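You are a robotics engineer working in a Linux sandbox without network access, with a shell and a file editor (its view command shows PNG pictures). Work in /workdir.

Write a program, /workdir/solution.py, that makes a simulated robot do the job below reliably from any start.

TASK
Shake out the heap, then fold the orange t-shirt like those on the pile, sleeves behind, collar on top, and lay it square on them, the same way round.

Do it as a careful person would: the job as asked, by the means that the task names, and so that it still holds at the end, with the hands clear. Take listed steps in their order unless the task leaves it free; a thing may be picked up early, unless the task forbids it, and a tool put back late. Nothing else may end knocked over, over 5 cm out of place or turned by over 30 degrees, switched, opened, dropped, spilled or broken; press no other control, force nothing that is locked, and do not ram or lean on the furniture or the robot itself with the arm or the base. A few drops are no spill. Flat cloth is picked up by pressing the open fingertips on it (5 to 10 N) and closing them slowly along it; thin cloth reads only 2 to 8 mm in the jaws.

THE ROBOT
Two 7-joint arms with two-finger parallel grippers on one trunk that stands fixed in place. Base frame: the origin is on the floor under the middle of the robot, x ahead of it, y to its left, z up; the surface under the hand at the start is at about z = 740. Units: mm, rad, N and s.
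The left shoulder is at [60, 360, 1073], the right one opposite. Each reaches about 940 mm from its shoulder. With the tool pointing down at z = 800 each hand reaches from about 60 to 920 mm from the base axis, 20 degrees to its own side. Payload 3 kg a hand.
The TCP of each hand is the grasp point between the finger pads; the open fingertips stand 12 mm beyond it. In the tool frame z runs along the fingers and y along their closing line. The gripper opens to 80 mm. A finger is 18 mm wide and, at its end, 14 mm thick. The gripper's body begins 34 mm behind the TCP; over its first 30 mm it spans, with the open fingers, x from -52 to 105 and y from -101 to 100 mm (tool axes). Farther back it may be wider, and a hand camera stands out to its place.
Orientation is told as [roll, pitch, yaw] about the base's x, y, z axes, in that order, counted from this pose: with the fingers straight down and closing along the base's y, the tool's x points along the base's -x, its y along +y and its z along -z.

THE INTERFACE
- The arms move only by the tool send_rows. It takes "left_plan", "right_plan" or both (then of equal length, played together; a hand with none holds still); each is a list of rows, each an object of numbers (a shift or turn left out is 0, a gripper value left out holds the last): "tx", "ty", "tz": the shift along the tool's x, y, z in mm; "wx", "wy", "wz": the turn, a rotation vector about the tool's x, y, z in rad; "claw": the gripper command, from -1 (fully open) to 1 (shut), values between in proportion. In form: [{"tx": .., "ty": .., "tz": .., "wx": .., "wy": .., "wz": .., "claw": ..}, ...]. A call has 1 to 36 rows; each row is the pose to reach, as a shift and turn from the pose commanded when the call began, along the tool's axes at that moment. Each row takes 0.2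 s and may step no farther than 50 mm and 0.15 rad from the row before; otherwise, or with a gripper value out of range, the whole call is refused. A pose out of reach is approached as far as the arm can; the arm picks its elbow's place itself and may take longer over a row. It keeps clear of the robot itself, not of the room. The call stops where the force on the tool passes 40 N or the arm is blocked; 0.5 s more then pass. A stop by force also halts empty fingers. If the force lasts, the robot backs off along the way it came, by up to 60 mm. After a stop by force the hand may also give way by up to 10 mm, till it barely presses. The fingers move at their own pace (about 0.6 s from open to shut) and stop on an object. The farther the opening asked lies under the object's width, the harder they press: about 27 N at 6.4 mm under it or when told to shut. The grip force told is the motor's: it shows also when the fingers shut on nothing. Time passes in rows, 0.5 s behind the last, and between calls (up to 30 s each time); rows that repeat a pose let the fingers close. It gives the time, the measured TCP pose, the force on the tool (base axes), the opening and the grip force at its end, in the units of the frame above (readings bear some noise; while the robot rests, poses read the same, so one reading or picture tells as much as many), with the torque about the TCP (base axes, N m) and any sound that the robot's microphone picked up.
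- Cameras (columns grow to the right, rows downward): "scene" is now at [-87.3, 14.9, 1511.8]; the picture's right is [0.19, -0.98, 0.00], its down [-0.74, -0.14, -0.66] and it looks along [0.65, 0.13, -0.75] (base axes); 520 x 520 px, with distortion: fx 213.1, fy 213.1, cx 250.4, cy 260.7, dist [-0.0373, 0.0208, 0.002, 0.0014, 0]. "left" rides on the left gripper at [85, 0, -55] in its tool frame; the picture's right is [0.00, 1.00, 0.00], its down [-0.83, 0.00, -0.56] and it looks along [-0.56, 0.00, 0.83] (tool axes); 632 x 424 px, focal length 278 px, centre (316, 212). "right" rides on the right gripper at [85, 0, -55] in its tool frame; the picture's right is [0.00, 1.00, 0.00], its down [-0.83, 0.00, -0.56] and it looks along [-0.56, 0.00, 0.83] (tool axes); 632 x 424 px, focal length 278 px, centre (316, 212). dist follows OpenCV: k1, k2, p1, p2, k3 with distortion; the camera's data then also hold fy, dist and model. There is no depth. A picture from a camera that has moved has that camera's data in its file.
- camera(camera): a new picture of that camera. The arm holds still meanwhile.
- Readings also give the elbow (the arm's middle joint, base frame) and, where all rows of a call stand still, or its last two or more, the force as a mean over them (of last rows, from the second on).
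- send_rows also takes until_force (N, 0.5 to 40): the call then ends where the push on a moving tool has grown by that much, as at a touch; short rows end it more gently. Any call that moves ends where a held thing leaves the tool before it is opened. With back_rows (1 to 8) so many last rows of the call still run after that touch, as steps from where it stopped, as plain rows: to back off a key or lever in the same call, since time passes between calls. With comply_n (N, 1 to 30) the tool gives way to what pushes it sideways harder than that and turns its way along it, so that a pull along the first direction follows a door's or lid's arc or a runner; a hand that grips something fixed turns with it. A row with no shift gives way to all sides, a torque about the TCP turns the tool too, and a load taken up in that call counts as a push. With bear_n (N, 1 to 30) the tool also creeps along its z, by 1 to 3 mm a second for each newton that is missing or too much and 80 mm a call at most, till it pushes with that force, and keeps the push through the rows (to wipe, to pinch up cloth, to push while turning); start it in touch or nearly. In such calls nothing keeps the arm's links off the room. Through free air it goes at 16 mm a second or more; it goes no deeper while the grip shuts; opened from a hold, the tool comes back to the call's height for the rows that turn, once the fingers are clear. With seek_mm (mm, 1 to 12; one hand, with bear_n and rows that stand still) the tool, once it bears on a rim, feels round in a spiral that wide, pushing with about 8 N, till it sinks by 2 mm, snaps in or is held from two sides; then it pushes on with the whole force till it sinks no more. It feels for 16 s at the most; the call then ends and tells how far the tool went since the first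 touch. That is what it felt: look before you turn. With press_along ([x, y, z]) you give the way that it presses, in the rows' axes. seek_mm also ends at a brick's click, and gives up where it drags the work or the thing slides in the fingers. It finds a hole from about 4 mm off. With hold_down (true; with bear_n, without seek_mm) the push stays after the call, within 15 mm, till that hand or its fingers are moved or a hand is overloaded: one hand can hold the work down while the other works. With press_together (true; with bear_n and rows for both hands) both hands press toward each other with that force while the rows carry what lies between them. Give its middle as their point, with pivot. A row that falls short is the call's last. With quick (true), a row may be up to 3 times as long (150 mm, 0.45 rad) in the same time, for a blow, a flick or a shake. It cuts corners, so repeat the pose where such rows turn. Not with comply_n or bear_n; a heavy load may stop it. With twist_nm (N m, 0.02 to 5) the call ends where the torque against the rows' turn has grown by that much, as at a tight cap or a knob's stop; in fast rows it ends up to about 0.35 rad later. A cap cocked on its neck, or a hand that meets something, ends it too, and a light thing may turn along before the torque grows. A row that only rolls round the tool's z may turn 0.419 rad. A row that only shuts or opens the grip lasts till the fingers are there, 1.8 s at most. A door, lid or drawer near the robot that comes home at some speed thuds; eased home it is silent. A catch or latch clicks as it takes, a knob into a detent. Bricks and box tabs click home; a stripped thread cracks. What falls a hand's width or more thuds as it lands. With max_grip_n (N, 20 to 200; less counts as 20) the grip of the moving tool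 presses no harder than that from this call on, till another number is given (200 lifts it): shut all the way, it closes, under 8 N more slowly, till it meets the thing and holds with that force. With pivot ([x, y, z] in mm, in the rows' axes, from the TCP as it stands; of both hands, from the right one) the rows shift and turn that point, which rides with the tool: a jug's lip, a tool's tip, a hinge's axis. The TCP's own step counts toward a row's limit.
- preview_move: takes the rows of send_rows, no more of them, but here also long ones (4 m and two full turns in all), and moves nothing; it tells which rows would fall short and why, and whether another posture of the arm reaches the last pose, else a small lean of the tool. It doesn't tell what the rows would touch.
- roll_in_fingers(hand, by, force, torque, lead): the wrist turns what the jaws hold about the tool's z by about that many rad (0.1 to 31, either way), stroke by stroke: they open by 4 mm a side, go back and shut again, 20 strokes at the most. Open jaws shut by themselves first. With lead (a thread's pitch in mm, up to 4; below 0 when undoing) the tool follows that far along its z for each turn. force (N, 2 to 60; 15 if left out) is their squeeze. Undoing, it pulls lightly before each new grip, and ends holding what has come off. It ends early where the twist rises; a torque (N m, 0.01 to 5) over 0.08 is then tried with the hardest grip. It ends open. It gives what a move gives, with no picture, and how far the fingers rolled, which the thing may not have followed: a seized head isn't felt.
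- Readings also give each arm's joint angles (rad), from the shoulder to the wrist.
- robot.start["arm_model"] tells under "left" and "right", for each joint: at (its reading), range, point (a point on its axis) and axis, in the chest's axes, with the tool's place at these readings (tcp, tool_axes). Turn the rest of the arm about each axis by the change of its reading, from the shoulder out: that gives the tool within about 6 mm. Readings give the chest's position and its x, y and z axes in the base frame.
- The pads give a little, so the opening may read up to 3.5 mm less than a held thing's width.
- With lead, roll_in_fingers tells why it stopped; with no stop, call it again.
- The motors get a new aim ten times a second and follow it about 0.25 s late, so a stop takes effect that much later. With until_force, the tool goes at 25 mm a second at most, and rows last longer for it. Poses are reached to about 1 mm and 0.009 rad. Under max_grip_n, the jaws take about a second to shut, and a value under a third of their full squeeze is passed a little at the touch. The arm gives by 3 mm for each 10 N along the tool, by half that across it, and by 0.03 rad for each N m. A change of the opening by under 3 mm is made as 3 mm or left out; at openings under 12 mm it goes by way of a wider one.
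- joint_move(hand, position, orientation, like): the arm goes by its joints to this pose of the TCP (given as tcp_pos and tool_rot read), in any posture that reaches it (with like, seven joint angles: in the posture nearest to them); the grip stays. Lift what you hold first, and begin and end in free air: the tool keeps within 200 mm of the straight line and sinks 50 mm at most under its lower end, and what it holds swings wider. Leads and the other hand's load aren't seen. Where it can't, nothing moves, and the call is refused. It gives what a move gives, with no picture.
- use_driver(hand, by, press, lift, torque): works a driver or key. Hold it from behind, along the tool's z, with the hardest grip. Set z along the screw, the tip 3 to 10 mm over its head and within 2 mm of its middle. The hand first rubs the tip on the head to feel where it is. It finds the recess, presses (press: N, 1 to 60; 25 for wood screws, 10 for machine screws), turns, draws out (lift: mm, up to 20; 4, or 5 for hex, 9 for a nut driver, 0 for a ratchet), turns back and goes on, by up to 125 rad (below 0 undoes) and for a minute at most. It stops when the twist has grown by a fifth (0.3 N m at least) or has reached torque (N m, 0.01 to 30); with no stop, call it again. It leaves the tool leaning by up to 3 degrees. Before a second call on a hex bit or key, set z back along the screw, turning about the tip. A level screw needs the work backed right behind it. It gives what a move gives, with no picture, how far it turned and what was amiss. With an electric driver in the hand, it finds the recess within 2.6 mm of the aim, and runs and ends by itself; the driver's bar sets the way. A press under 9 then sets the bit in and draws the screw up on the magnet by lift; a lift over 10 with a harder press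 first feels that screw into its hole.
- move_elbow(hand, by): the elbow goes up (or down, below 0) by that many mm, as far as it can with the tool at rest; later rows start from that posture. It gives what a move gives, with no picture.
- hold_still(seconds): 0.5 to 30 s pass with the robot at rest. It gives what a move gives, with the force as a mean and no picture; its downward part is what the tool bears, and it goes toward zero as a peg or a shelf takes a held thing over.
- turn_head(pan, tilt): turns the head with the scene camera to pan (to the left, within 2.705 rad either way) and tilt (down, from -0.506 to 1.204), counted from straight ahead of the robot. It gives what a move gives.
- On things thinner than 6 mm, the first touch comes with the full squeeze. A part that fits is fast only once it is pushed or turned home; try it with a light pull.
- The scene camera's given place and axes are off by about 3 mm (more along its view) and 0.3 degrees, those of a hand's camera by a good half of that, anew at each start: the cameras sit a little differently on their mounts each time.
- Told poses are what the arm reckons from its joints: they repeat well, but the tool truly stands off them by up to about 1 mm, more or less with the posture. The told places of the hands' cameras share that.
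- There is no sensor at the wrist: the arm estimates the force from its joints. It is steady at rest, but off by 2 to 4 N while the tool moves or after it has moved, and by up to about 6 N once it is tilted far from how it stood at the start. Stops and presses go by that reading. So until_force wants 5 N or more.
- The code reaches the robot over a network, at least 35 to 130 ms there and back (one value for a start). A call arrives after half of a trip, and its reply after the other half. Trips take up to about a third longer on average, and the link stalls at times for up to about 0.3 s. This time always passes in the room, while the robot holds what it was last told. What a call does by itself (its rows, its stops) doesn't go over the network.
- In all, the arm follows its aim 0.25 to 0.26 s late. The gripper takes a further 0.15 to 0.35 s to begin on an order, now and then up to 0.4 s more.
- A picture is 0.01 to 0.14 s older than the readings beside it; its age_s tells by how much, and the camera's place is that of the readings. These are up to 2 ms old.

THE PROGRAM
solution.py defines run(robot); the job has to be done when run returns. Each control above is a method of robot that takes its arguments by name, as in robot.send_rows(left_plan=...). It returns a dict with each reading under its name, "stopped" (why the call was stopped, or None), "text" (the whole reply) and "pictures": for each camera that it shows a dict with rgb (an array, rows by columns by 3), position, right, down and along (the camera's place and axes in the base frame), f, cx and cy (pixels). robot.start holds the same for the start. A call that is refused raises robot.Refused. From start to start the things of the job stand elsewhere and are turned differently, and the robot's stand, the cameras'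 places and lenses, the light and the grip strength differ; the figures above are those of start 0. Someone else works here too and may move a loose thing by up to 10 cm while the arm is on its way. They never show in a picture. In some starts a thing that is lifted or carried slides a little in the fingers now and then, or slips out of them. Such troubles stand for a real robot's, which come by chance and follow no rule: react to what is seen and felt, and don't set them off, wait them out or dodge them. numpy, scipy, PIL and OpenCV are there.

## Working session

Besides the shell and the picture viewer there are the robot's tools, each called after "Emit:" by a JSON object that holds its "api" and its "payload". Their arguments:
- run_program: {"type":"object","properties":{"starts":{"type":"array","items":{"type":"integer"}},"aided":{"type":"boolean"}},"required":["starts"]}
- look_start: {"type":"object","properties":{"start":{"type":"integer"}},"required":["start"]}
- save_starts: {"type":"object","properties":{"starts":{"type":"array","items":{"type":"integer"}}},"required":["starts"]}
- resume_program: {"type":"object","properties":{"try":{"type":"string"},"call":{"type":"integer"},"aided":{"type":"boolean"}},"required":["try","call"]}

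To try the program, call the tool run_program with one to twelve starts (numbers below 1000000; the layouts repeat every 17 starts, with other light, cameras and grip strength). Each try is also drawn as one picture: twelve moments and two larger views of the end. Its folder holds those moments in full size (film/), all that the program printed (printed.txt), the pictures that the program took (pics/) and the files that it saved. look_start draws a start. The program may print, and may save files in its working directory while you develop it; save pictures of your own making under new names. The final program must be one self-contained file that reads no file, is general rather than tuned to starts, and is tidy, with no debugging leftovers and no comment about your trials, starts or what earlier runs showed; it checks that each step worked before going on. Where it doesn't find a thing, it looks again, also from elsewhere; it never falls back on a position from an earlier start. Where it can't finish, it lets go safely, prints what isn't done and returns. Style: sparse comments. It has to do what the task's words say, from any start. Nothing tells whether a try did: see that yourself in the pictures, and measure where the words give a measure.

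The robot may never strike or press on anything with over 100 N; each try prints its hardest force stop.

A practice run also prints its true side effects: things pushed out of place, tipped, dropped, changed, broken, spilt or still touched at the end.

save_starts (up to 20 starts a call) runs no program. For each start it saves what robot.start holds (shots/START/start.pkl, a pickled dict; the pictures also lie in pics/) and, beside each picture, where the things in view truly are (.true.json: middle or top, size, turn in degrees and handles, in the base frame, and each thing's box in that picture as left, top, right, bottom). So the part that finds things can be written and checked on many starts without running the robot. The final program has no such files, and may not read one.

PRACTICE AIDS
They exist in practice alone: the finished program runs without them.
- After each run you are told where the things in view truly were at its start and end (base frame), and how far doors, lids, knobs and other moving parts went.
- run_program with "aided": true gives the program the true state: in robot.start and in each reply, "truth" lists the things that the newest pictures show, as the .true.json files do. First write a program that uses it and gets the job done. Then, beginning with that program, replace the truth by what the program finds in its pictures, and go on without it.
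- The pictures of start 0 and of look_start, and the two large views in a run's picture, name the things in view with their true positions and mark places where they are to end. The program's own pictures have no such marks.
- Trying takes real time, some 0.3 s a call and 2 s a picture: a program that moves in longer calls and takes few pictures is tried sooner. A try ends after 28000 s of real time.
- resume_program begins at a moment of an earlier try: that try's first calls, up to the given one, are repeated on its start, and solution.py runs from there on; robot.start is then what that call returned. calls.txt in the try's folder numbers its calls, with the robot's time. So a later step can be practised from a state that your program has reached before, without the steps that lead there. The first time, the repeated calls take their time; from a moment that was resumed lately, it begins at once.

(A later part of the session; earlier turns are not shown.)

```bash
cd /workdir; grep -n -v "^==\|preview" runs/049_start277/log.txt | cut -c1-260 | sed -n 1,110p
```

```text
1:>> survey
2:1 send_rows  t=2.4 real=2 l:[510, 320, 1139] y0.00 p0.35 w80.1 g0 Fz-1 Ey349 q0.2 r:[440, -340, 1079] y0.00 p-0.00 w80.1 g0 Fz2 Ey-393 q-0.2 
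3:2 camera left own [[519, 329, 741], [592, 324, 741], [630, 214, 741], [557, 405, 741]] neck [676, 283, 745] open 0.2 top 851.0
4:3 send_rows  t=4.5 real=5 l:[739, 320, 1150] y0.00 p0.20 w80.1 g0 Fz2 Ey358 q0.2 r:[440, -340, 1081] y0.00 p-0.00 w80.1 g0 Fz1 Ey-393 q-0.2 
5:4 camera left own [[519, 329, 741], [592, 324, 741], [630, 214, 741], [557, 405, 741]] neck [676, 283, 745] open 0.2 top 851.0
6:5 send_rows  t=6.8 real=8 l:[694, 50, 1157] y0.00 p0.10 w80.1 g0 Fz1 Ey265 q0.3 r:[440, -340, 1080] y0.00 p0.00 w80.1 g0 Fz-0 Ey-393 q-0.2 
7:6 camera left own [[519, 329, 741], [592, 324, 741], [630, 214, 741], [557, 405, 741]] neck [676, 283, 745] open 0.2 top 851.0
8:7 send_rows  t=8.7 real=11 l:[509, 51, 1139] y0.00 p0.35 w80.1 g0 Fz1 Ey306 q0.3 r:[440, -340, 1080] y0.00 p0.00 w80.1 g0 Fz0 Ey-393 q-0.2 
9:8 camera left own [[519, 329, 741], [592, 324, 741], [630, 214, 741], [557, 405, 741]] neck [676, 283, 745] open 0.2 top 851.0
10:9 send_rows  t=13.3 real=16 l:[590, 583, 1060] y0.00 p0.35 w80.1 g0 Fz2 Ey413 q-0.1 r:[440, -340, 1080] y0.00 p0.00 w80.1 g0 Fz1 Ey-393 q-0.2 
11:10 camera left own [[519, 329, 741], [592, 324, 741], [630, 214, 741], [557, 405, 741]] neck [676, 283, 745] open 0.2 top 851.0
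15:>> shake_out
16:11 send_rows  t=17.0 real=21 l:[652, 187, 1180] y-0.00 p0.35 w80.1 g0 Fz1 Ey319 q0.2 r:[440, -340, 1081] y0.00 p0.00 w80.1 g0 Fz1 Ey-393 q-0.2 
17:12 camera left own [[519, 329, 741], [592, 324, 741], [630, 214, 741], [557, 405, 741]] neck [676, 283, 745] open 0.2 top 851.0
18:13 send_rows  t=18.4 real=23 l:[632, 312, 1199] y-0.00 p0.35 w80.1 g0 Fz-0 Ey356 q0.1 r:[440, -340, 1080] y0.00 p0.00 w80.1 g0 Fz0 Ey-393 q-0.2 
19:14 camera left own [[519, 329, 741], [592, 324, 741], [630, 214, 741], [557, 405, 741]] neck [676, 283, 745] open 0.2 top 851.0
20:15 camera scene own [[519, 329, 741], [592, 324, 741], [630, 214, 741], [557, 405, 741]] neck [676, 283, 745] open 0.2 top 851.0
22:>> spread_by_tips
26:16 send_rows  t=24.7 real=32 l:[554, 404, 891] y-1.16 p0.01 w45.0 g0 Fz-0 Ey374 q0.1 r:[630, 221, 888] y1.97 p-0.30 w45.0 g0 Fz1 Ey-155 q0.2 
27:17 camera scene own [[519, 329, 741], [592, 324, 741], [630, 214, 741], [557, 405, 741]] neck [676, 283, 745] open 0.2 top 851.0
29:18 send_rows  t=26.6 real=38 l:[554, 403, 790] y-1.17 p0.01 w45.0 g0 Fz1 Ey383 q0.0 r:[632, 222, 790] y1.97 p-0.31 w45.0 g0 Fz0 Ey-149 q0.2 
30:19 send_rows {'until_force': 9.0} t=28.5 real=52 l:[554, 403, 760] y-1.17 p-0.00 w45.0 g0 Fz1 Ey387 q0.0 r:[630, 222, 760] y1.98 p-0.30 w45.0 g0 Fz1 Ey-146 q0.2 
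31:20 send_rows {'bear_n': 7.0} t=29.7 real=69 l:[554, 403, 757] y-1.17 p-0.00 w45.0 g0 Fz6 Ey388 q0.0 r:[630, 224, 757] y1.98 p-0.29 w45.0 g0 Fz3 Ey-145 q0.2 
32:21 send_rows {'bear_n': 7.0, 'max_grip_n': 60} t=38.8 real=204 l:[554, 402, 757] y-1.17 p-0.01 w6.3 g9 Fz7 Ey388 q0.0 r:[631, 225, 756] y1.98 p-0.30 w6.0 g8 Fz7 Ey-144 q0.2 
33:22 send_rows {'bear_n': 7.0} t=40.0 real=220 l:[554, 402, 757] y-1.17 p-0.01 w6.3 g9 Fz7 Ey388 q0.0 r:[631, 225, 756] y1.98 p-0.30 w6.0 g8 Fz7 Ey-144 q0.2 
34:23 send_rows  t=44.2 real=280 l:[525, 268, 1253] y-1.57 p0.00 w6.0 g8 Fz0 Ey344 q0.2 r:[526, 72, 1251] y1.57 p0.00 w4.5 g35 Fz1 Ey-245 q0.0 
35:24 send_rows {'until_force': 5} t=52.0 real=376 l:[526, 375, 1254] y-1.57 p0.00 w6.0 g8 Fz-1 Ey354 q0.1 r:[526, -35, 1255] y1.57 p0.00 w4.5 g35 Fz-1 Ey-305 q-0.0 
36:25 send_rows {'quick': True} t=55.0 real=420 l:[526, 375, 1254] y-1.57 p-0.00 w6.3 g8 Fz-1 Ey353 q0.1 r:[526, -34, 1255] y1.57 p0.00 w4.5 g35 Fz-1 Ey-306 q0.0 
38:26 send_rows  t=60.1 real=478 l:[445, 361, 796] y-1.57 p0.00 w6.3 g8 Fz2 Ey369 q0.1 r:[443, -21, 795] y1.57 p0.00 w4.5 g35 Fz1 Ey-218 q-0.1 
39:27 send_rows  t=62.1 real=493 l:[444, 361, 796] y-1.57 p0.00 w40.2 g0 Fz1 Ey369 q0.1 r:[443, -22, 795] y1.57 p0.00 w39.6 g0 Fz2 Ey-217 q-0.1 
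40:28 send_rows  t=63.4 real=495 l:[444, 361, 859] y-1.57 p0.00 w40.2 g0 Fz-0 Ey359 q0.1 r:[443, -22, 857] y1.57 p0.00 w39.6 g0 Fz-1 Ey-249 q-0.1 
41:29 send_rows  t=64.9 real=496 l:[444, 361, 940] y-1.57 p0.00 w80.1 g0 Fz1 Ey349 q0.1 r:[443, -21, 940] y1.57 p0.00 w79.5 g0 Fz1 Ey-287 q-0.1 
42:30 send_rows  t=68.2 real=498 l:[479, 299, 1060] y0.00 p0.00 w80.1 g0 Fz1 Ey315 q0.4 r:[439, -340, 1080] y-0.00 p-0.00 w79.5 g0 Fz0 Ey-409 q-0.2 
43:31 joint_move {'hand': 'left'} t=69.7 real=500 l:[480, 300, 1060] y-0.00 p0.00 w80.1 g0 Fz-1 Ey364 q0.0 r:[439, -340, 1080] y-0.00 p-0.00 w79.5 g0 Fz0 Ey-409 q-0.2 
44:32 joint_move {'hand': 'right'} t=71.0 real=501 l:[480, 300, 1060] y-0.00 p0.00 w80.1 g0 Fz-1 Ey364 q0.0 r:[440, -340, 1080] y-0.00 p-0.00 w79.5 g0 Fz1 Ey-364 q0.0 
45:33 send_rows  t=72.8 real=503 l:[611, 170, 1179] y0.01 p0.35 w80.1 g0 Fz0 Ey314 q0.1 r:[440, -340, 1080] y-0.00 p0.01 w79.5 g0 Fz-0 Ey-364 q0.0 
46:34 camera left own [[691, 339, 742], [682, 24, 746], [437, -39, 749], [426, 368, 760]] neck [540, 177, 746] open 0.64 top 776.0
47:35 camera scene own [[691, 339, 742], [682, 24, 746], [437, -39, 749], [426, 368, 760]] neck [540, 177, 746] open 0.64 top 776.0
49:>> spread_by_hem
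54:36 send_rows  t=77.7 real=509 l:[668, 320, 870] y-1.59 p-0.00 w34.5 g0 Fz1 Ey361 q0.1 r:[660, 47, 870] y1.55 p0.00 w35.4 g0 Fz0 Ey-229 q0.2 
55:37 camera scene own [[691, 339, 742], [682, 24, 746], [437, -39, 749], [426, 368, 760]] neck [540, 177, 746] open 0.64 top 776.0
57:38 send_rows  t=79.3 real=512 l:[667, 321, 789] y-1.59 p-0.00 w34.5 g0 Fz1 Ey362 q0.1 r:[661, 47, 790] y1.55 p-0.00 w35.4 g0 Fz2 Ey-219 q0.2 
58:39 send_rows {'until_force': 9.0} t=81.1 real=518 l:[668, 320, 760] y-1.59 p-0.00 w34.5 g0 Fz1 Ey361 q0.1 r:[662, 46, 760] y1.55 p-0.00 w35.4 g0 Fz2 Ey-215 q0.2 
59:40 send_rows {'bear_n': 7.0} t=82.3 real=528 l:[667, 320, 755] y-1.59 p-0.00 w34.5 g0 Fz4 Ey361 q0.1 r:[661, 46, 755] y1.55 p-0.00 w35.4 g0 Fz4 Ey-214 q0.2 
60:41 send_rows {'bear_n': 7.0, 'max_grip_n': 60} t=91.6 real=615 l:[668, 320, 755] y-1.59 p-0.00 w3.6 g35 Fz8 Ey362 q0.1 r:[662, 47, 755] y1.55 p-0.00 w2.1 g35 Fz8 Ey-214 q0.2 
61:42 send_rows {'bear_n': 7.0} t=92.8 real=629 l:[668, 320, 755] y-1.59 p-0.00 w3.6 g35 Fz6 Ey362 q0.1 r:[662, 47, 755] y1.55 p-0.00 w2.1 g35 Fz7 Ey-214 q0.2 
62:43 send_rows  t=96.4 real=675 l:[526, 310, 1251] y-1.57 p0.00 w3.6 g35 Fz0 Ey348 q0.1 r:[525, 38, 1251] y1.57 p0.00 w2.1 g35 Fz-1 Ey-278 q0.4 
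63:44 send_rows {'quick': True} t=100.8 real=723 l:[526, 314, 1255] y-1.57 p0.00 w3.6 g35 Fz-0 Ey350 q0.1 r:[526, 36, 1255] y1.57 p0.00 w2.1 g35 Fz0 Ey-280 q0.4 
64:45 send_rows  t=103.4 real=760 l:[274, 313, 1210] y-1.57 p0.00 w3.6 g35 Fz-1 Ey353 q0.1 r:[275, 36, 1210] y1.57 p0.00 w2.1 g35 Fz1 Ey-352 q0.5 
65:46 send_rows  t=108.0 real=818 l:[730, 316, 765] y-1.57 p0.00 w3.6 g36 Fz1 Ey363 q0.1 r:[728, 38, 766] y1.57 p-0.00 w2.1 g35 Fz0 Ey-215 q0.2 
66:47 send_rows  t=109.4 real=834 l:[730, 316, 765] y-1.57 p0.00 w39.6 g0 Fz1 Ey363 q0.1 r:[729, 37, 766] y1.57 p-0.00 w40.2 g0 Fz0 Ey-216 q0.2 
67:48 send_rows  t=110.7 real=838 l:[730, 317, 849] y-1.57 p0.00 w39.6 g0 Fz0 Ey365 q0.1 r:[730, 37, 849] y1.57 p-0.00 w40.2 g0 Fz-0 Ey-223 q0.3 
68:49 send_rows  t=111.9 real=839 l:[730, 316, 940] y-1.57 p0.00 w79.5 g0 Fz-0 Ey365 q0.2 r:[729, 38, 941] y1.57 p-0.00 w80.1 g0 Fz0 Ey-227 q0.3 
69:50 send_rows  t=115.2 real=842 l:[480, 299, 1060] y0.01 p0.00 w79.5 g0 Fz-1 Ey346 q0.2 r:[439, -339, 1080] y-0.01 p-0.00 w80.1 g0 Fz1 Ey-356 q0.1 
70:51 joint_move {'hand': 'left'} t=116.3 real=844 l:[480, 300, 1061] y0.00 p0.00 w79.5 g0 Fz-1 Ey361 q0.0 r:[440, -339, 1081] y-0.00 p0.00 w80.1 g0 Fz-0 Ey-355 q0.1 
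71:52 send_rows  t=118.1 real=846 l:[585, 175, 1178] y0.00 p0.34 w79.5 g0 Fz1 Ey322 q0.1 r:[440, -340, 1081] y-0.00 p0.00 w80.1 g0 Fz1 Ey-356 q0.0 
72:53 camera left own [[750, 331, 742], [730, 25, 741], [431, -51, 746], [438, 402, 754]] neck [379, 178, 697] open 0.88 top 764.0
73:54 camera scene own [[750, 331, 742], [730, 25, 741], [431, -51, 746], [438, 402, 754]] neck [379, 178, 697] open 0.88 top 764.0
78:>> fold_sides
82:55 send_rows  t=123.9 real=854 l:[425, -20, 850] y-0.27 p-0.42 w32.1 g0 Fz1 Ey174 q2.4 r:[724, 28, 850] y0.00 p-0.15 w32.1 g0 Fz1 Ey-231 q0.2 
83:56 camera scene own [[750, 331, 742], [730, 25, 741], [431, -51, 746], [438, 402, 754]] neck [379, 178, 697] open 0.88 top 764.0
85:57 send_rows  t=125.4 real=856 l:[426, -22, 791] y-0.27 p-0.42 w32.1 g0 Fz-1 Ey140 q2.6 r:[724, 26, 790] y0.00 p-0.15 w32.1 g0 Fz1 Ey-224 q0.2 
86:58 send_rows {'until_force': 9.0} t=127.3 real=865 l:[426, -21, 760] y-0.27 p-0.42 w32.1 g0 Fz1 Ey123 q2.7 r:[725, 27, 761] y0.00 p-0.15 w32.1 g0 Fz2 Ey-218 q0.2 
87:59 send_rows {'bear_n': 7.0} t=128.6 real=873 l:[428, -21, 757] y-0.27 p-0.42 w32.1 g0 Fz-0 Ey122 q2.7 r:[725, 28, 757] y0.00 p-0.15 w32.1 g0 Fz5 Ey-218 q0.2 
88:60 send_rows {'bear_n': 7.0, 'max_grip_n': 60} t=130.5 real=887 l:[433, -9, 757] y-0.27 p-0.43 w3.3 g5 Fz7 Ey125 q2.7 r:[726, 43, 757] y0.00 p-0.16 w3.0 g35 Fz7 Ey-211 q0.2 
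89:61 send_rows {'bear_n': 7.0} t=131.7 real=897 l:[433, -9, 757] y-0.27 p-0.43 w3.3 g4 Fz6 Ey125 q2.7 r:[726, 43, 757] y0.00 p-0.16 w3.0 g35 Fz7 Ey-211 q0.2 
90:62 send_rows  t=132.9 real=907 l:[429, 22, 810] y-0.27 p-0.41 w2.7 g4 Fz-3 Ey167 q2.6 r:[724, 57, 790] y0.00 p-0.15 w3.0 g36 Fz0 Ey-207 q0.2 
91:63 send_rows  t=135.9 real=932 l:[427, 180, 772] y-0.27 p-0.42 w2.7 g3 Fz-0 Ey191 q2.6 r:[723, 145, 766] y0.00 p-0.24 w3.0 g35 Fz3 Ey-167 q0.2 
92:64 send_rows  t=137.2 real=945 l:[427, 180, 771] y-0.27 p-0.41 w27.9 g0 Fz-1 Ey194 q2.6 r:[722, 145, 765] y0.00 p-0.24 w27.9 g0 Fz1 Ey-167 q0.2 
93:65 send_rows  t=139.3 real=962 l:[427, 200, 849] y-0.28 p-0.42 w27.9 g0 Fz1 Ey278 q2.3 r:[721, 174, 851] y0.00 p-0.29 w27.9 g0 Fz1 Ey-162 q0.2 
94:66 send_rows  t=142.6 real=967 l:[426, 405, 940] y-0.27 p-0.42 w80.1 g0 Fz-2 Ey329 q1.1 r:[721, 175, 940] y0.00 p-0.29 w80.1 g0 Fz0 Ey-167 q0.2 
95:67 send_rows  t=144.9 real=969 l:[437, 383, 964] y-0.22 p-0.34 w80.1 g0 Fz-2 Ey318 q1.1 r:[641, 29, 980] y0.00 p-0.21 w80.1 g0 Fz2 Ey-262 q0.2  left hand out of reach, approached as far as the arm can: row 4 (row 4: joint 6, 7 at its end (1 is at the should
96:PRINT setback: a hand fell short of its goal
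97:>> let_go
98:68 send_rows  t=147.1 real=971 l:[437, 383, 964] y-0.22 p-0.34 w45.0 g0 Fz-3 Ey318 q1.1 r:[641, 28, 981] y0.00 p-0.21 w45.0 g0 Fz1 Ey-262 q0.2 
99:69 send_rows  t=147.9 real=972 l:[437, 383, 964] y-0.22 p-0.34 w45.0 g0 Fz-3 Ey318 q1.1 r:[641, 28, 980] y0.00 p-0.21 w45.0 g0 Fz1 Ey-262 q0.2 
100:70 send_rows  t=148.7 real=973 l:[437, 383, 964] y-0.22 p-0.34 w45.0 g0 Fz-3 Ey318 q1.1 r:[641, 28, 980] y0.00 p-0.21 w45.0 g0 Fz1 Ey-262 q0.2 
101:71 send_rows  t=150.0 real=974 l:[437, 383, 964] y-0.22 p-0.34 w80.1 g0 Fz-3 Ey318 q1.1 r:[641, 28, 980] y0.00 p-0.21 w80.1 g0 Fz1 Ey-262 q0.2 
102:72 send_rows  t=150.9 real=975 l:[438, 382, 965] y-0.21 p-0.34 w80.1 g0 Fz-0 Ey316 q1.1 r:[621, -9, 990] y0.00 p-0.19 w80.1 g0 Fz1 Ey-281 q0.2  left hand out of reach, approached as far as the arm can: row 1 (row 1: joint 6, 7 at its end (1 is at the shoul
103:>> shake_out
104:73 send_rows  t=152.6 real=977 l:[439, 380, 965] y-0.21 p-0.34 w80.1 g0 Fz0 Ey314 q1.2 r:[601, -45, 1001] y-0.01 p-0.16 w80.1 g0 Fz0 Ey-297 q0.2  left hand out of reach, approached as far as the arm can: row 1 (row 1: joint 6, 7 at its end (1 is at the sho
105:PRINT trying again: a hand fell short of its goal
106:>> let_go
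107:74 send_rows  t=153.9 real=978 l:[439, 380, 965] y-0.21 p-0.34 w45.0 g0 Fz0 Ey314 q1.2 r:[601, -45, 1001] y0.00 p-0.16 w45.0 g0 Fz0 Ey-297 q0.2 
108:75 send_rows  t=154.7 real=979 l:[439, 380, 965] y-0.21 p-0.34 w45.0 g0 Fz0 Ey314 q1.2 r:[601, -45, 1001] y0.00 p-0.16 w45.0 g0 Fz0 Ey-297 q0.2 
109:76 send_rows  t=155.5 real=980 l:[439, 380, 965] y-0.21 p-0.34 w45.0 g0 Fz0 Ey314 q1.2 r:[601, -45, 1001] y0.00 p-0.16 w45.0 g0 Fz0 Ey-297 q0.2 
110:77 send_rows  t=156.8 real=981 l:[439, 380, 965] y-0.21 p-0.34 w80.1 g0 Fz0 Ey314 q1.2 r:[601, -45, 1001] y0.00 p-0.16 w80.1 g0 Fz0 Ey-297 q0.2 
111:78 send_rows  t=157.7 real=982 l:[438, 380, 965] y-0.21 p-0.34 w80.1 g0 Fz-1 Ey314 q1.1 r:[580, -84, 1010] y-0.00 p-0.15 w80.1 g0 Fz2 Ey-311 q0.2  left hand out of reach, approached as far as the arm can: row 1 (row 1: joint 6, 7 at its end (1 is at the sh
112:PRINT setback: a hand fell short of its goal
113:>> let_go
114:79 send_rows  t=159.0 real=983 l:[438, 380, 965] y-0.21 p-0.34 w45.0 g0 Fz-1 Ey314 q1.2 r:[581, -82, 1010] y-0.00 p-0.14 w45.0 g0 Fz2 Ey-311 q0.2 
115:80 send_rows  t=159.8 real=984 l:[438, 380, 965] y-0.21 p-0.34 w45.0 g0 Fz-1 Ey314 q1.2 r:[581, -82, 1010] y-0.00 p-0.14 w45.0 g0 Fz2 Ey-311 q0.2 
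116:81 send_rows  t=160.6 real=985 l:[438, 380, 965] y-0.21 p-0.34 w45.0 g0 Fz-1 Ey314 q1.2 r:[581, -82, 1010] y-0.00 p-0.14 w45.0 g0 Fz2 Ey-311 q0.2 
117:82 send_rows  t=161.8 real=986 l:[438, 380, 965] y-0.21 p-0.34 w80.1 g0 Fz-1 Ey314 q1.2 r:[581, -82, 1010] y-0.00 p-0.14 w80.1 g0 Fz2 Ey-311 q0.2 
118:83 send_rows  t=162.7 real=987 l:[439, 379, 965] y-0.21 p-0.34 w80.1 g0 Fz-1 Ey314 q1.2 r:[560, -119, 1021] y0.00 p-0.12 w80.1 g0 Fz2 Ey-323 q0.2  left hand out of reach, approached as far as the arm can: row 1 (row 1: joint 6, 7 at its end (1 is at the sh
119:>> shake_out
120:84 send_rows  t=163.5 real=988 l:[439, 379, 965] y-0.21 p-0.34 w80.1 g0 Fz0 Ey313 q1.2 r:[545, -147, 1027] y0.00 p-0.11 w80.1 g0 Fz0 Ey-330 q0.2  left hand out of reach, approached as far as the arm can: row 1 (row 1: joint 6, 7 at its end (1 is at the sho
121:PRINT trying again: a hand fell short of its goal
122:>> let_go
123:85 send_rows  t=164.8 real=988 l:[439, 378, 965] y-0.21 p-0.34 w45.0 g0 Fz0 Ey312 q1.1 r:[545, -147, 1028] y0.00 p-0.11 w45.0 g0 Fz0 Ey-331 q0.2 
124:86 send_rows  t=165.6 real=990 l:[439, 378, 965] y-0.21 p-0.34 w45.0 g0 Fz0 Ey312 q1.1 r:[545, -147, 1028] y0.00 p-0.11 w45.0 g0 Fz0 Ey-330 q0.2 
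125:87 send_rows  t=166.4 real=990 l:[439, 378, 965] y-0.21 p-0.34 w45.0 g0 Fz0 Ey312 q1.1 r:[545, -147, 1028] y0.00 p-0.11 w45.0 g0 Fz0 Ey-330 q0.2 
126:88 send_rows  t=167.7 real=992 l:[439, 378, 965] y-0.21 p-0.34 w80.1 g0 Fz0 Ey312 q1.1 r:[545, -147, 1028] y0.00 p-0.11 w80.1 g0 Fz0 Ey-330 q0.2 
127:89 send_rows  t=168.5 real=992 l:[440, 378, 965] y-0.21 p-0.34 w80.1 g0 Fz-1 Ey313 q1.1 r:[528, -178, 1036] y-0.01 p-0.09 w80.1 g0 Fz0 Ey-339 q0.2  left hand out of reach, approached as far as the arm can: row 1 (row 1: joint 6, 7 at its end (1 is at the s
128:PRINT setback: a hand fell short of its goal
129:>> let_go
130:90 send_rows  t=169.8 real=994 l:[439, 378, 965] y-0.21 p-0.34 w45.0 g0 Fz-1 Ey312 q1.1 r:[527, -179, 1037] y0.00 p-0.09 w45.0 g0 Fz0 Ey-339 q0.2 
131:91 send_rows  t=170.6 real=994 l:[439, 378, 965] y-0.21 p-0.34 w45.0 g0 Fz-1 Ey312 q1.1 r:[527, -179, 1037] y0.00 p-0.09 w45.0 g0 Fz0 Ey-339 q0.2 
132:92 send_rows  t=171.4 real=995 l:[439, 378, 965] y-0.21 p-0.34 w45.0 g0 Fz-1 Ey312 q1.1 r:[527, -179, 1037] y0.00 p-0.09 w45.0 g0 Fz0 Ey-339 q0.2 
133:93 send_rows  t=172.7 real=996 l:[439, 378, 965] y-0.21 p-0.34 w80.1 g0 Fz-1 Ey312 q1.1 r:[527, -179, 1037] y0.00 p-0.09 w80.1 g0 Fz0 Ey-339 q0.2 
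```

```bash
cd /workdir; grep -n "PRINT\|>>\|on_pile" runs/049_start264/log.txt | cut -c1-260; ls runs/049_start264/pics | tail -30
```

```text
1:>> survey
15:>> shake_out
22:>> spread_by_tips
48:>> spread_by_hem
79:>> fold_sides
124:>> fold_in_half
146:>> stack
147:>> turn_face_up
186:>> draw
201:>> press
220:== on_pile ('offset, overhang', [4, 18], 'pile', [[807, 462, 771], [809, 456, 750]], 'true', [[[54, 59, 786], [73, -79, 785], [50, -15, 789], [29, 8, 794], [107, 6, 783], [-9, 1, 794], 820.0]])
221:PRINT setback: the shirt does not lie square on the pile
222:>> let_go
228:>> shake_out
240:>> fetch_from_pile
253:>> trail
266:>> spread_by_tips
297:>> spread_by_tips
325:>> spread_by_hem
328:>> spread_by_tips
357:>> spread_by_hem
360:>> spread_by_tips
387:>> spread_by_tips
413:>> spread_by_hem
439:>> turn_over
490:>> spread_by_hem
525:>> fold_sides
537:PRINT trying again: no cloth in the right hand
538:>> let_go
558:PRINT trying again: no cloth in the right hand
559:>> let_go
576:PRINT dev: time is up
366_left.json
366_left.png
367_scene.json
367_scene.png
392_scene.json
392_scene.png
412_left.json
412_left.png
413_scene.json
413_scene.png
416_scene.json
416_scene.png
439_left.json
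439_left.png
440_scene.json
440_scene.png
443_scene.json
443_scene.png
455_left.json
455_left.png
456_scene.json
456_scene.png
459_scene.json
459_scene.png
471_left.json
471_left.png
472_scene.json
472_scene.png
476_scene.json
476_scene.png
```

```bash
cd /workdir; cat dev/over.py; cat dev/ends.py; sed -n 178,200p runs/049_start264/log.txt | cut -c1-330
```

```text
import sys,re,glob,math,numpy as np,cv2
sys.path.insert(0,'/workdir/dev'); sys.path.insert(0,'/workdir')
from tv import load
import final as F
rows=[]
for run in sys.argv[1:]:
    L=open(run+'/log.txt').read().replace('np.float64','').split('\n'); fs=sorted(glob.glob(run+'/pics/*left.png'))[1:]; k=-1
    for l in L:
        v=[float(x) for x in re.findall(r'-?\d+\.?\d*',l)]
        if re.match(r'\d+ camera left',l): k+=1
        if l.startswith('== measure_pile') and v: pile=F.Frame(np.array(v[:2]),v[2]); dims=v[3:6]
        if l.startswith('== on_pile'):
            view=F.View(load(fs[k]),792); blob=next(b for b in F.blobs(F.morph(view.filled,cv2.MORPH_OPEN,4),15000) if F.sample(b,pile.origin))
            P=pile.local(F.GRID[blob]); r=(P[:,1].max()-94.5,-P[:,1].min()-94.5,P[:,0].max()-114.5,-P[:,0].min()-114.5)
            print(run[5:],'%2d'%(int(run.split('start')[-1])%17),'left %3.0f right %3.0f front %3.0f back %3.0f'%r,dims,v[:2]); rows.append(r)
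print(np.median(rows,0))
import sys,re,json,numpy as np
sys.path.insert(0,'/workdir'); import final as F
for run in sys.argv[1:]:
    L=open(run+'/log.txt').read().replace('np.float64','').split('\n'); pile=sh=None; pos=[]
    for k,l in enumerate(L):
        v=[float(x) for x in re.findall(r'-?\d+\.?\d*',l)]
        if l.startswith('== measure_pile') and v: pile=F.Frame(np.array(v[:2]),v[2])
        if l.startswith('== folded'): sh=v
        if l.startswith('== print_on') and not pos: mot=v
        if l.startswith('>> draw'): pos=[]; drawing=True
        m=re.search(r' l:(\[.*?\]) y(\S+) p\S+ w(\S+)',l)
        if m and sh and float(m[3])<14: pos.append((json.loads(m[1]),float(m[3])))
        if l.startswith('== on_pile'):
            S=F.Frame(np.array(sh[:2]),sh[2]); g=[p for p in pos if p[0][2]<770][-1]; t=json.loads(l[l.index("'true', ")+8:-1])
            t=t[0] if t else None
            print(run[5:],'lay',int(run.split('start')[-1])%17,'shirt in pile',np.round(pile.local(S.origin)),'ang %.2f'%(S.angle-pile.angle),'w',sh[3],'grip',np.round(S.local(np.array(g[0][:2]))),g[1],pos[-1][1],'end',np.round(pile.local(np.array(pos[-1][0][:2]))),pos[-1][0][2],'centre',t and t[5][:2],'neck',t and t[4][:2],v[:2]); pos=[]
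== measure_pile (([804, 461], 0.093), [187, 227, 783, -36])
128 send_rows  t=239.6 real=1385 l:[644, -28, 1200] y0.00 p0.05 w79.7 g0 Fz0 Ey227 q0.1 r:[440, -340, 1080] y0.00 p0.01 w79.9 g0 Fz0 Ey-344 q0.1 
129 camera left own [[777, 22, 754], [813, -71, 749], [781, -25, 748], [761, -27, 751]] neck [839, -15, 745] open 0.26 top 781.0
130 camera scene own [[777, 22, 754], [813, -71, 749], [781, -25, 748], [761, -27, 751]] neck [839, -15, 745] open 0.26 top 781.0
== aligned (([628, -38], np.float64(3.215)), 'ends', [-222, 0], {1: [87, 89, 88, 90, 89, 91, 90, 92, 95, 92, 53, 0, 0, 0, 0, 0, 0, 0, 0, 0], -1: [86, 88, 89, 91, 93, 90, 87, 87, 86, 60, -33, 0, 0, 0, 0, 0, 0, 0, 0, 0]})
== folded (([738, -30], np.float64(0.074)), [179, 222])
== motif ([-11, -2], -2.968) 2
== print_on (([727, -32], -2.968), 1265)
>> draw
   preview {'l': [0.07, 0.0]} every row is in reach
== choose {'left': ([734, 43], [0.07, 0.0], 75)}
131 send_rows  t=242.6 real=1390 l:[734, 42, 850] y0.07 p0.00 w53.7 g0 Fz-0 Ey265 q0.1 r:[440, -340, 1080] y0.00 p0.01 w79.9 g0 Fz1 Ey-344 q0.1 
132 camera scene own [[777, 22, 754], [813, -71, 749], [781, -25, 748], [761, -27, 751]] neck [839, -15, 745] open 0.26 top 781.0
== newly_covered 0
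133 send_rows  t=244.0 real=1392 l:[735, 42, 797] y0.08 p0.00 w53.7 g0 Fz-1 Ey260 q0.1 r:[440, -340, 1080] y0.00 p0.01 w79.9 g0 Fz2 Ey-344 q0.1 
134 send_rows {'until_force': 15} t=245.8 real=1404 l:[734, 43, 767] y0.08 p0.00 w53.7 g0 Fz0 Ey258 q0.1 r:[440, -340, 1080] y0.00 p0.01 w79.9 g0 Fz2 Ey-344 q0.1 
135 send_rows {'bear_n': 13} t=246.9 real=1417 l:[735, 41, 763] y0.08 p-0.00 w53.7 g0 Fz12 Ey254 q0.1 r:[440, -340, 1080] y0.00 p0.01 w79.9 g0 Fz3 Ey-344 q0.1 
136 send_rows {'bear_n': 13, 'max_grip_n': 60} t=250.2 real=1463 l:[738, 13, 759] y0.08 p-0.01 w10.3 g28 Fz9 Ey244 q0.1 r:[440, -340, 1080] y0.00 p0.01 w79.9 g0 Fz2 Ey-344 q0.1 
137 send_rows {'bear_n': 13} t=251.4 real=1479 l:[738, 13, 758] y0.08 p-0.01 w10.3 g28 Fz12 Ey244 q0.1 r:[440, -340, 1080] y0.00 p0.01 w79.9 g0 Fz2 Ey-344 q0.1 
138 send_rows  t=252.5 real=1495 l:[735, 28, 813] y0.07 p0.01 w9.7 g26 Fz-1 Ey255 q0.1 r:[440, -340, 1080] y0.00 p0.01 w79.9 g0 Fz2 Ey-344 q0.1 
139 send_rows  t=258.5 real=1579 l:[805, 490, 853] y0.10 p0.01 w9.2 g24 Fz-0 Ey340 q-0.3 r:[440, -340, 1080] y0.00 p0.01 w79.9 g0 Fz1 Ey-344 q0.1 
140 send_rows  t=259.7 real=1594 l:[805, 490, 852] y0.10 p-0.00 w45.4 g0 Fz0 Ey339 q-0.4 r:[440, -340, 1080] y0.00 p0.01 w79.9 g0 Fz1 Ey-344 q0.1 
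141 send_rows  t=261.6 real=1600 l:[807, 432, 953] y0.09 p0.00 w45.4 g0 Fz-0 Ey373 q-0.1 r:[440, -340, 1080] y0.00 p0.01 w79.9 g0 Fz0 Ey-344 q0.1 
```

```bash
cd /workdir; python3 dev/over.py runs/048_* runs/049_* 2>&1 | cut -c1-120; for r in runs/048_* runs/049_*; do echo $r $(grep -B8 ">> draw" $r/log.txt | grep aligned | tail -1 | sed 's/.*ends//; s/, 0//g'); done; python3 dev/fin.py v/out.png 6 $(for r in runs/049_*; do case $r in *264|*277) ;; *) echo $r:-1;; esac; done)
```

```text
048_start255  0 left   0 right   5 front   3 back  -9 [186.0, 223.0, 779.0] [2.0, 7.0]
048_start256  1 left   6 right  -3 front   4 back -10 [187.0, 224.0, 780.0] [5.0, 9.0]
048_start258  3 left   2 right   5 front   7 back  -5 [185.0, 222.0, 784.0] [4.0, 10.0]
048_start263  8 left  -0 right   8 front   7 back  -5 [185.0, 227.0, 779.0] [5.0, 11.0]
048_start265 10 left  -4 right  -0 front   3 back  -6 [186.0, 227.0, 782.0] [4.0, 3.0]
048_start266 11 left  11 right   0 front   4 back  -5 [185.0, 226.0, 785.0] [5.0, 12.0]
048_start267 12 left   3 right  10 front   2 back  -7 [184.0, 224.0, 784.0] [0.0, 12.0]
048_start268 13 left   9 right   2 front   6 back  -5 [185.0, 226.0, 783.0] [5.0, 11.0]
048_start282 10 left   3 right   1 front   2 back  -5 [186.0, 226.0, 784.0] [5.0, 3.0]
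049_start257  2 left   6 right  11 front   1 back  -3 [187.0, 226.0, 782.0] [9.0, 12.0]
049_start259  4 left   2 right  14 front   2 back  -2 [186.0, 228.0, 782.0] [4.0, 16.0]
049_start260  5 left  -1 right   1 front   3 back  -9 [185.0, 225.0, 780.0] [6.0, 7.0]
049_start261  6 left  -7 right  13 front   4 back  -1 [187.0, 226.0, 780.0] [5.0, 14.0]
049_start262  7 left  13 right  -5 front  10 back  -6 [184.0, 225.0, 785.0] [9.0, 15.0]
049_start264  9 left   4 right  17 front  -0 back   1 [187.0, 227.0, 783.0] [4.0, 18.0]
049_start269 14 left  -3 right  12 front   7 back  -9 [188.0, 226.0, 779.0] [4.0, 12.0]
049_start270 15 left   5 right   4 front  -0 back  -2 [187.0, 228.0, 783.0] [5.0, 6.0]
049_start271 16 left   6 right   6 front   5 back  -7 [186.0, 224.0, 786.0] [8.0, 6.0]
049_start276  4 left  -1 right  15 front   4 back  -3 [186.0, 228.0, 783.0] [2.0, 16.0]
049_start280  8 left   6 right  -6 front  -1 back   4 [186.0, 226.0, 779.0] [2.0, 8.0]
[ 3.09395716  4.61658532  3.36690725 -5.21248457]
runs/048_start255 ', [-211], {1: [84, 83, 84, 86, 88, 92, 93, 90, 88, 79], -1: [84, 83, 84, 86, 88, 90, 94, 93, 88, 64]})
runs/048_start256 ', [-213], {1: [83, 84, 86, 88, 91, 91, 89, 88, 87, 73], -1: [85, 83, 85, 87, 88, 90, 91, 89, 86, 78]})
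runs/048_start258 ', [-218], {1: [85, 81, 82, 85, 86, 88, 88, 87, 86, 82], -1: [85, 82, 83, 84, 85, 85, 91, 92, 87, 77]})
runs/048_start259
runs/048_start260
runs/048_start263 ', [-227], {1: [86, 85, 86, 86, 86, 87, 88, 87, 83, 82, 59], -1: [83, 86, 85, 86, 87, 87, 88, 84, 86, 84, 63]})
runs/048_start265 ', [-205], {1: [85, 81, 82, 82, 85, 88, 87, 85, 82, 64], -1: [83, 82, 84, 84, 85, 86, 87, 85, 80, 67]})
runs/048_start266 ', [-215], {1: [85, 86, 86, 84, 87, 90, 90, 90, 89, 88], -1: [85, 86, 84, 86, 87, 90, 90, 90, 87, 77]})
runs/048_start267 ', [-208], {1: [82, 85, 86, 85, 85, 89, 90, 91, 89, 70], -1: [86, 82, 82, 85, 86, 89, 90, 88, 85, 68]})
runs/048_start268 ', [-227], {1: [85, 88, 89, 90, 91, 93, 94, 94, 94, 92, 64], -1: [85, 88, 88, 89, 90, 93, 94, 94, 93, 90, 59]})
runs/048_start280 ', [-210], {1: [85, 84, 84, 84, 87, 89, 91, 88, 82, 71], -1: [83, 84, 86, 86, 86, 88, 91, 89, 86, 59]})
runs/048_start282 ', [-207], {1: [86, 84, 84, 84, 85, 85, 90, 93, 82, -26], -1: [86, 83, 84, 84, 85, 87, 88, 87, 85, 64]})
runs/049_start257 ', [-216], {1: [83, 85, 82, 83, 86, 89, 91, 88, 85, 82], -1: [85, 82, 85, 85, 86, 89, 92, 88, 85, 78]})
runs/049_start259 ', [-212], {1: [81, 85, 86, 89, 92, 93, 83, 83, 85, 70], -1: [81, 86, 87, 88, 90, 90, 90, 95, 99, 81]})
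runs/049_start260 ', [-215], {1: [89, 86, 85, 86, 86, 87, 88, 85, 82, 77], -1: [86, 85, 86, 87, 87, 88, 89, 85, 82, 75]})
runs/049_start261 ', [-222], {1: [85, 86, 86, 86, 88, 89, 87, 93, 96, 89, 67], -1: [88, 84, 85, 85, 87, 90, 88, 87, 83, 79, 50]})
runs/049_start262 ', [-220], {1: [84, 85, 85, 88, 89, 90, 88, 82, 85, 82, -36], -1: [84, 86, 84, 86, 87, 89, 90, 89, 87, 85, 50]})
runs/049_start264 ', [-222], {1: [87, 89, 88, 90, 89, 91, 90, 92, 95, 92, 53], -1: [86, 88, 89, 91, 93, 90, 87, 87, 86, 60, -33]})
runs/049_start269 ', [-225], {1: [86, 80, 82, 82, 85, 87, 89, 89, 89, 85, 61], -1: [82, 80, 84, 84, 84, 85, 87, 85, 81, 83, -35]})
runs/049_start270 ', [-210], {1: [87, 90, 90, 93, 94, 95, 95, 94, 93, 87], -1: [93, 89, 88, 90, 92, 97, 98, 92, 91, 65]})
runs/049_start271 ', [-225], {1: [87, 88, 89, 90, 90, 92, 93, 92, 88, 87, 77], -1: [86, 89, 89, 89, 90, 92, 93, 91, 88, 87, 44]})
runs/049_start276 ', [-211], {1: [85, 85, 86, 87, 89, 89, 91, 90, 92, 83], -1: [87, 85, 85, 87, 88, 90, 91, 93, 90, 76]})
runs/049_start277
runs/049_start280 ', [-219], {1: [87, 82, 83, 85, 89, 92, 91, 91, 88, 84], -1: [81, 83, 84, 86, 91, 94, 86, 86, 85, 83]})
```

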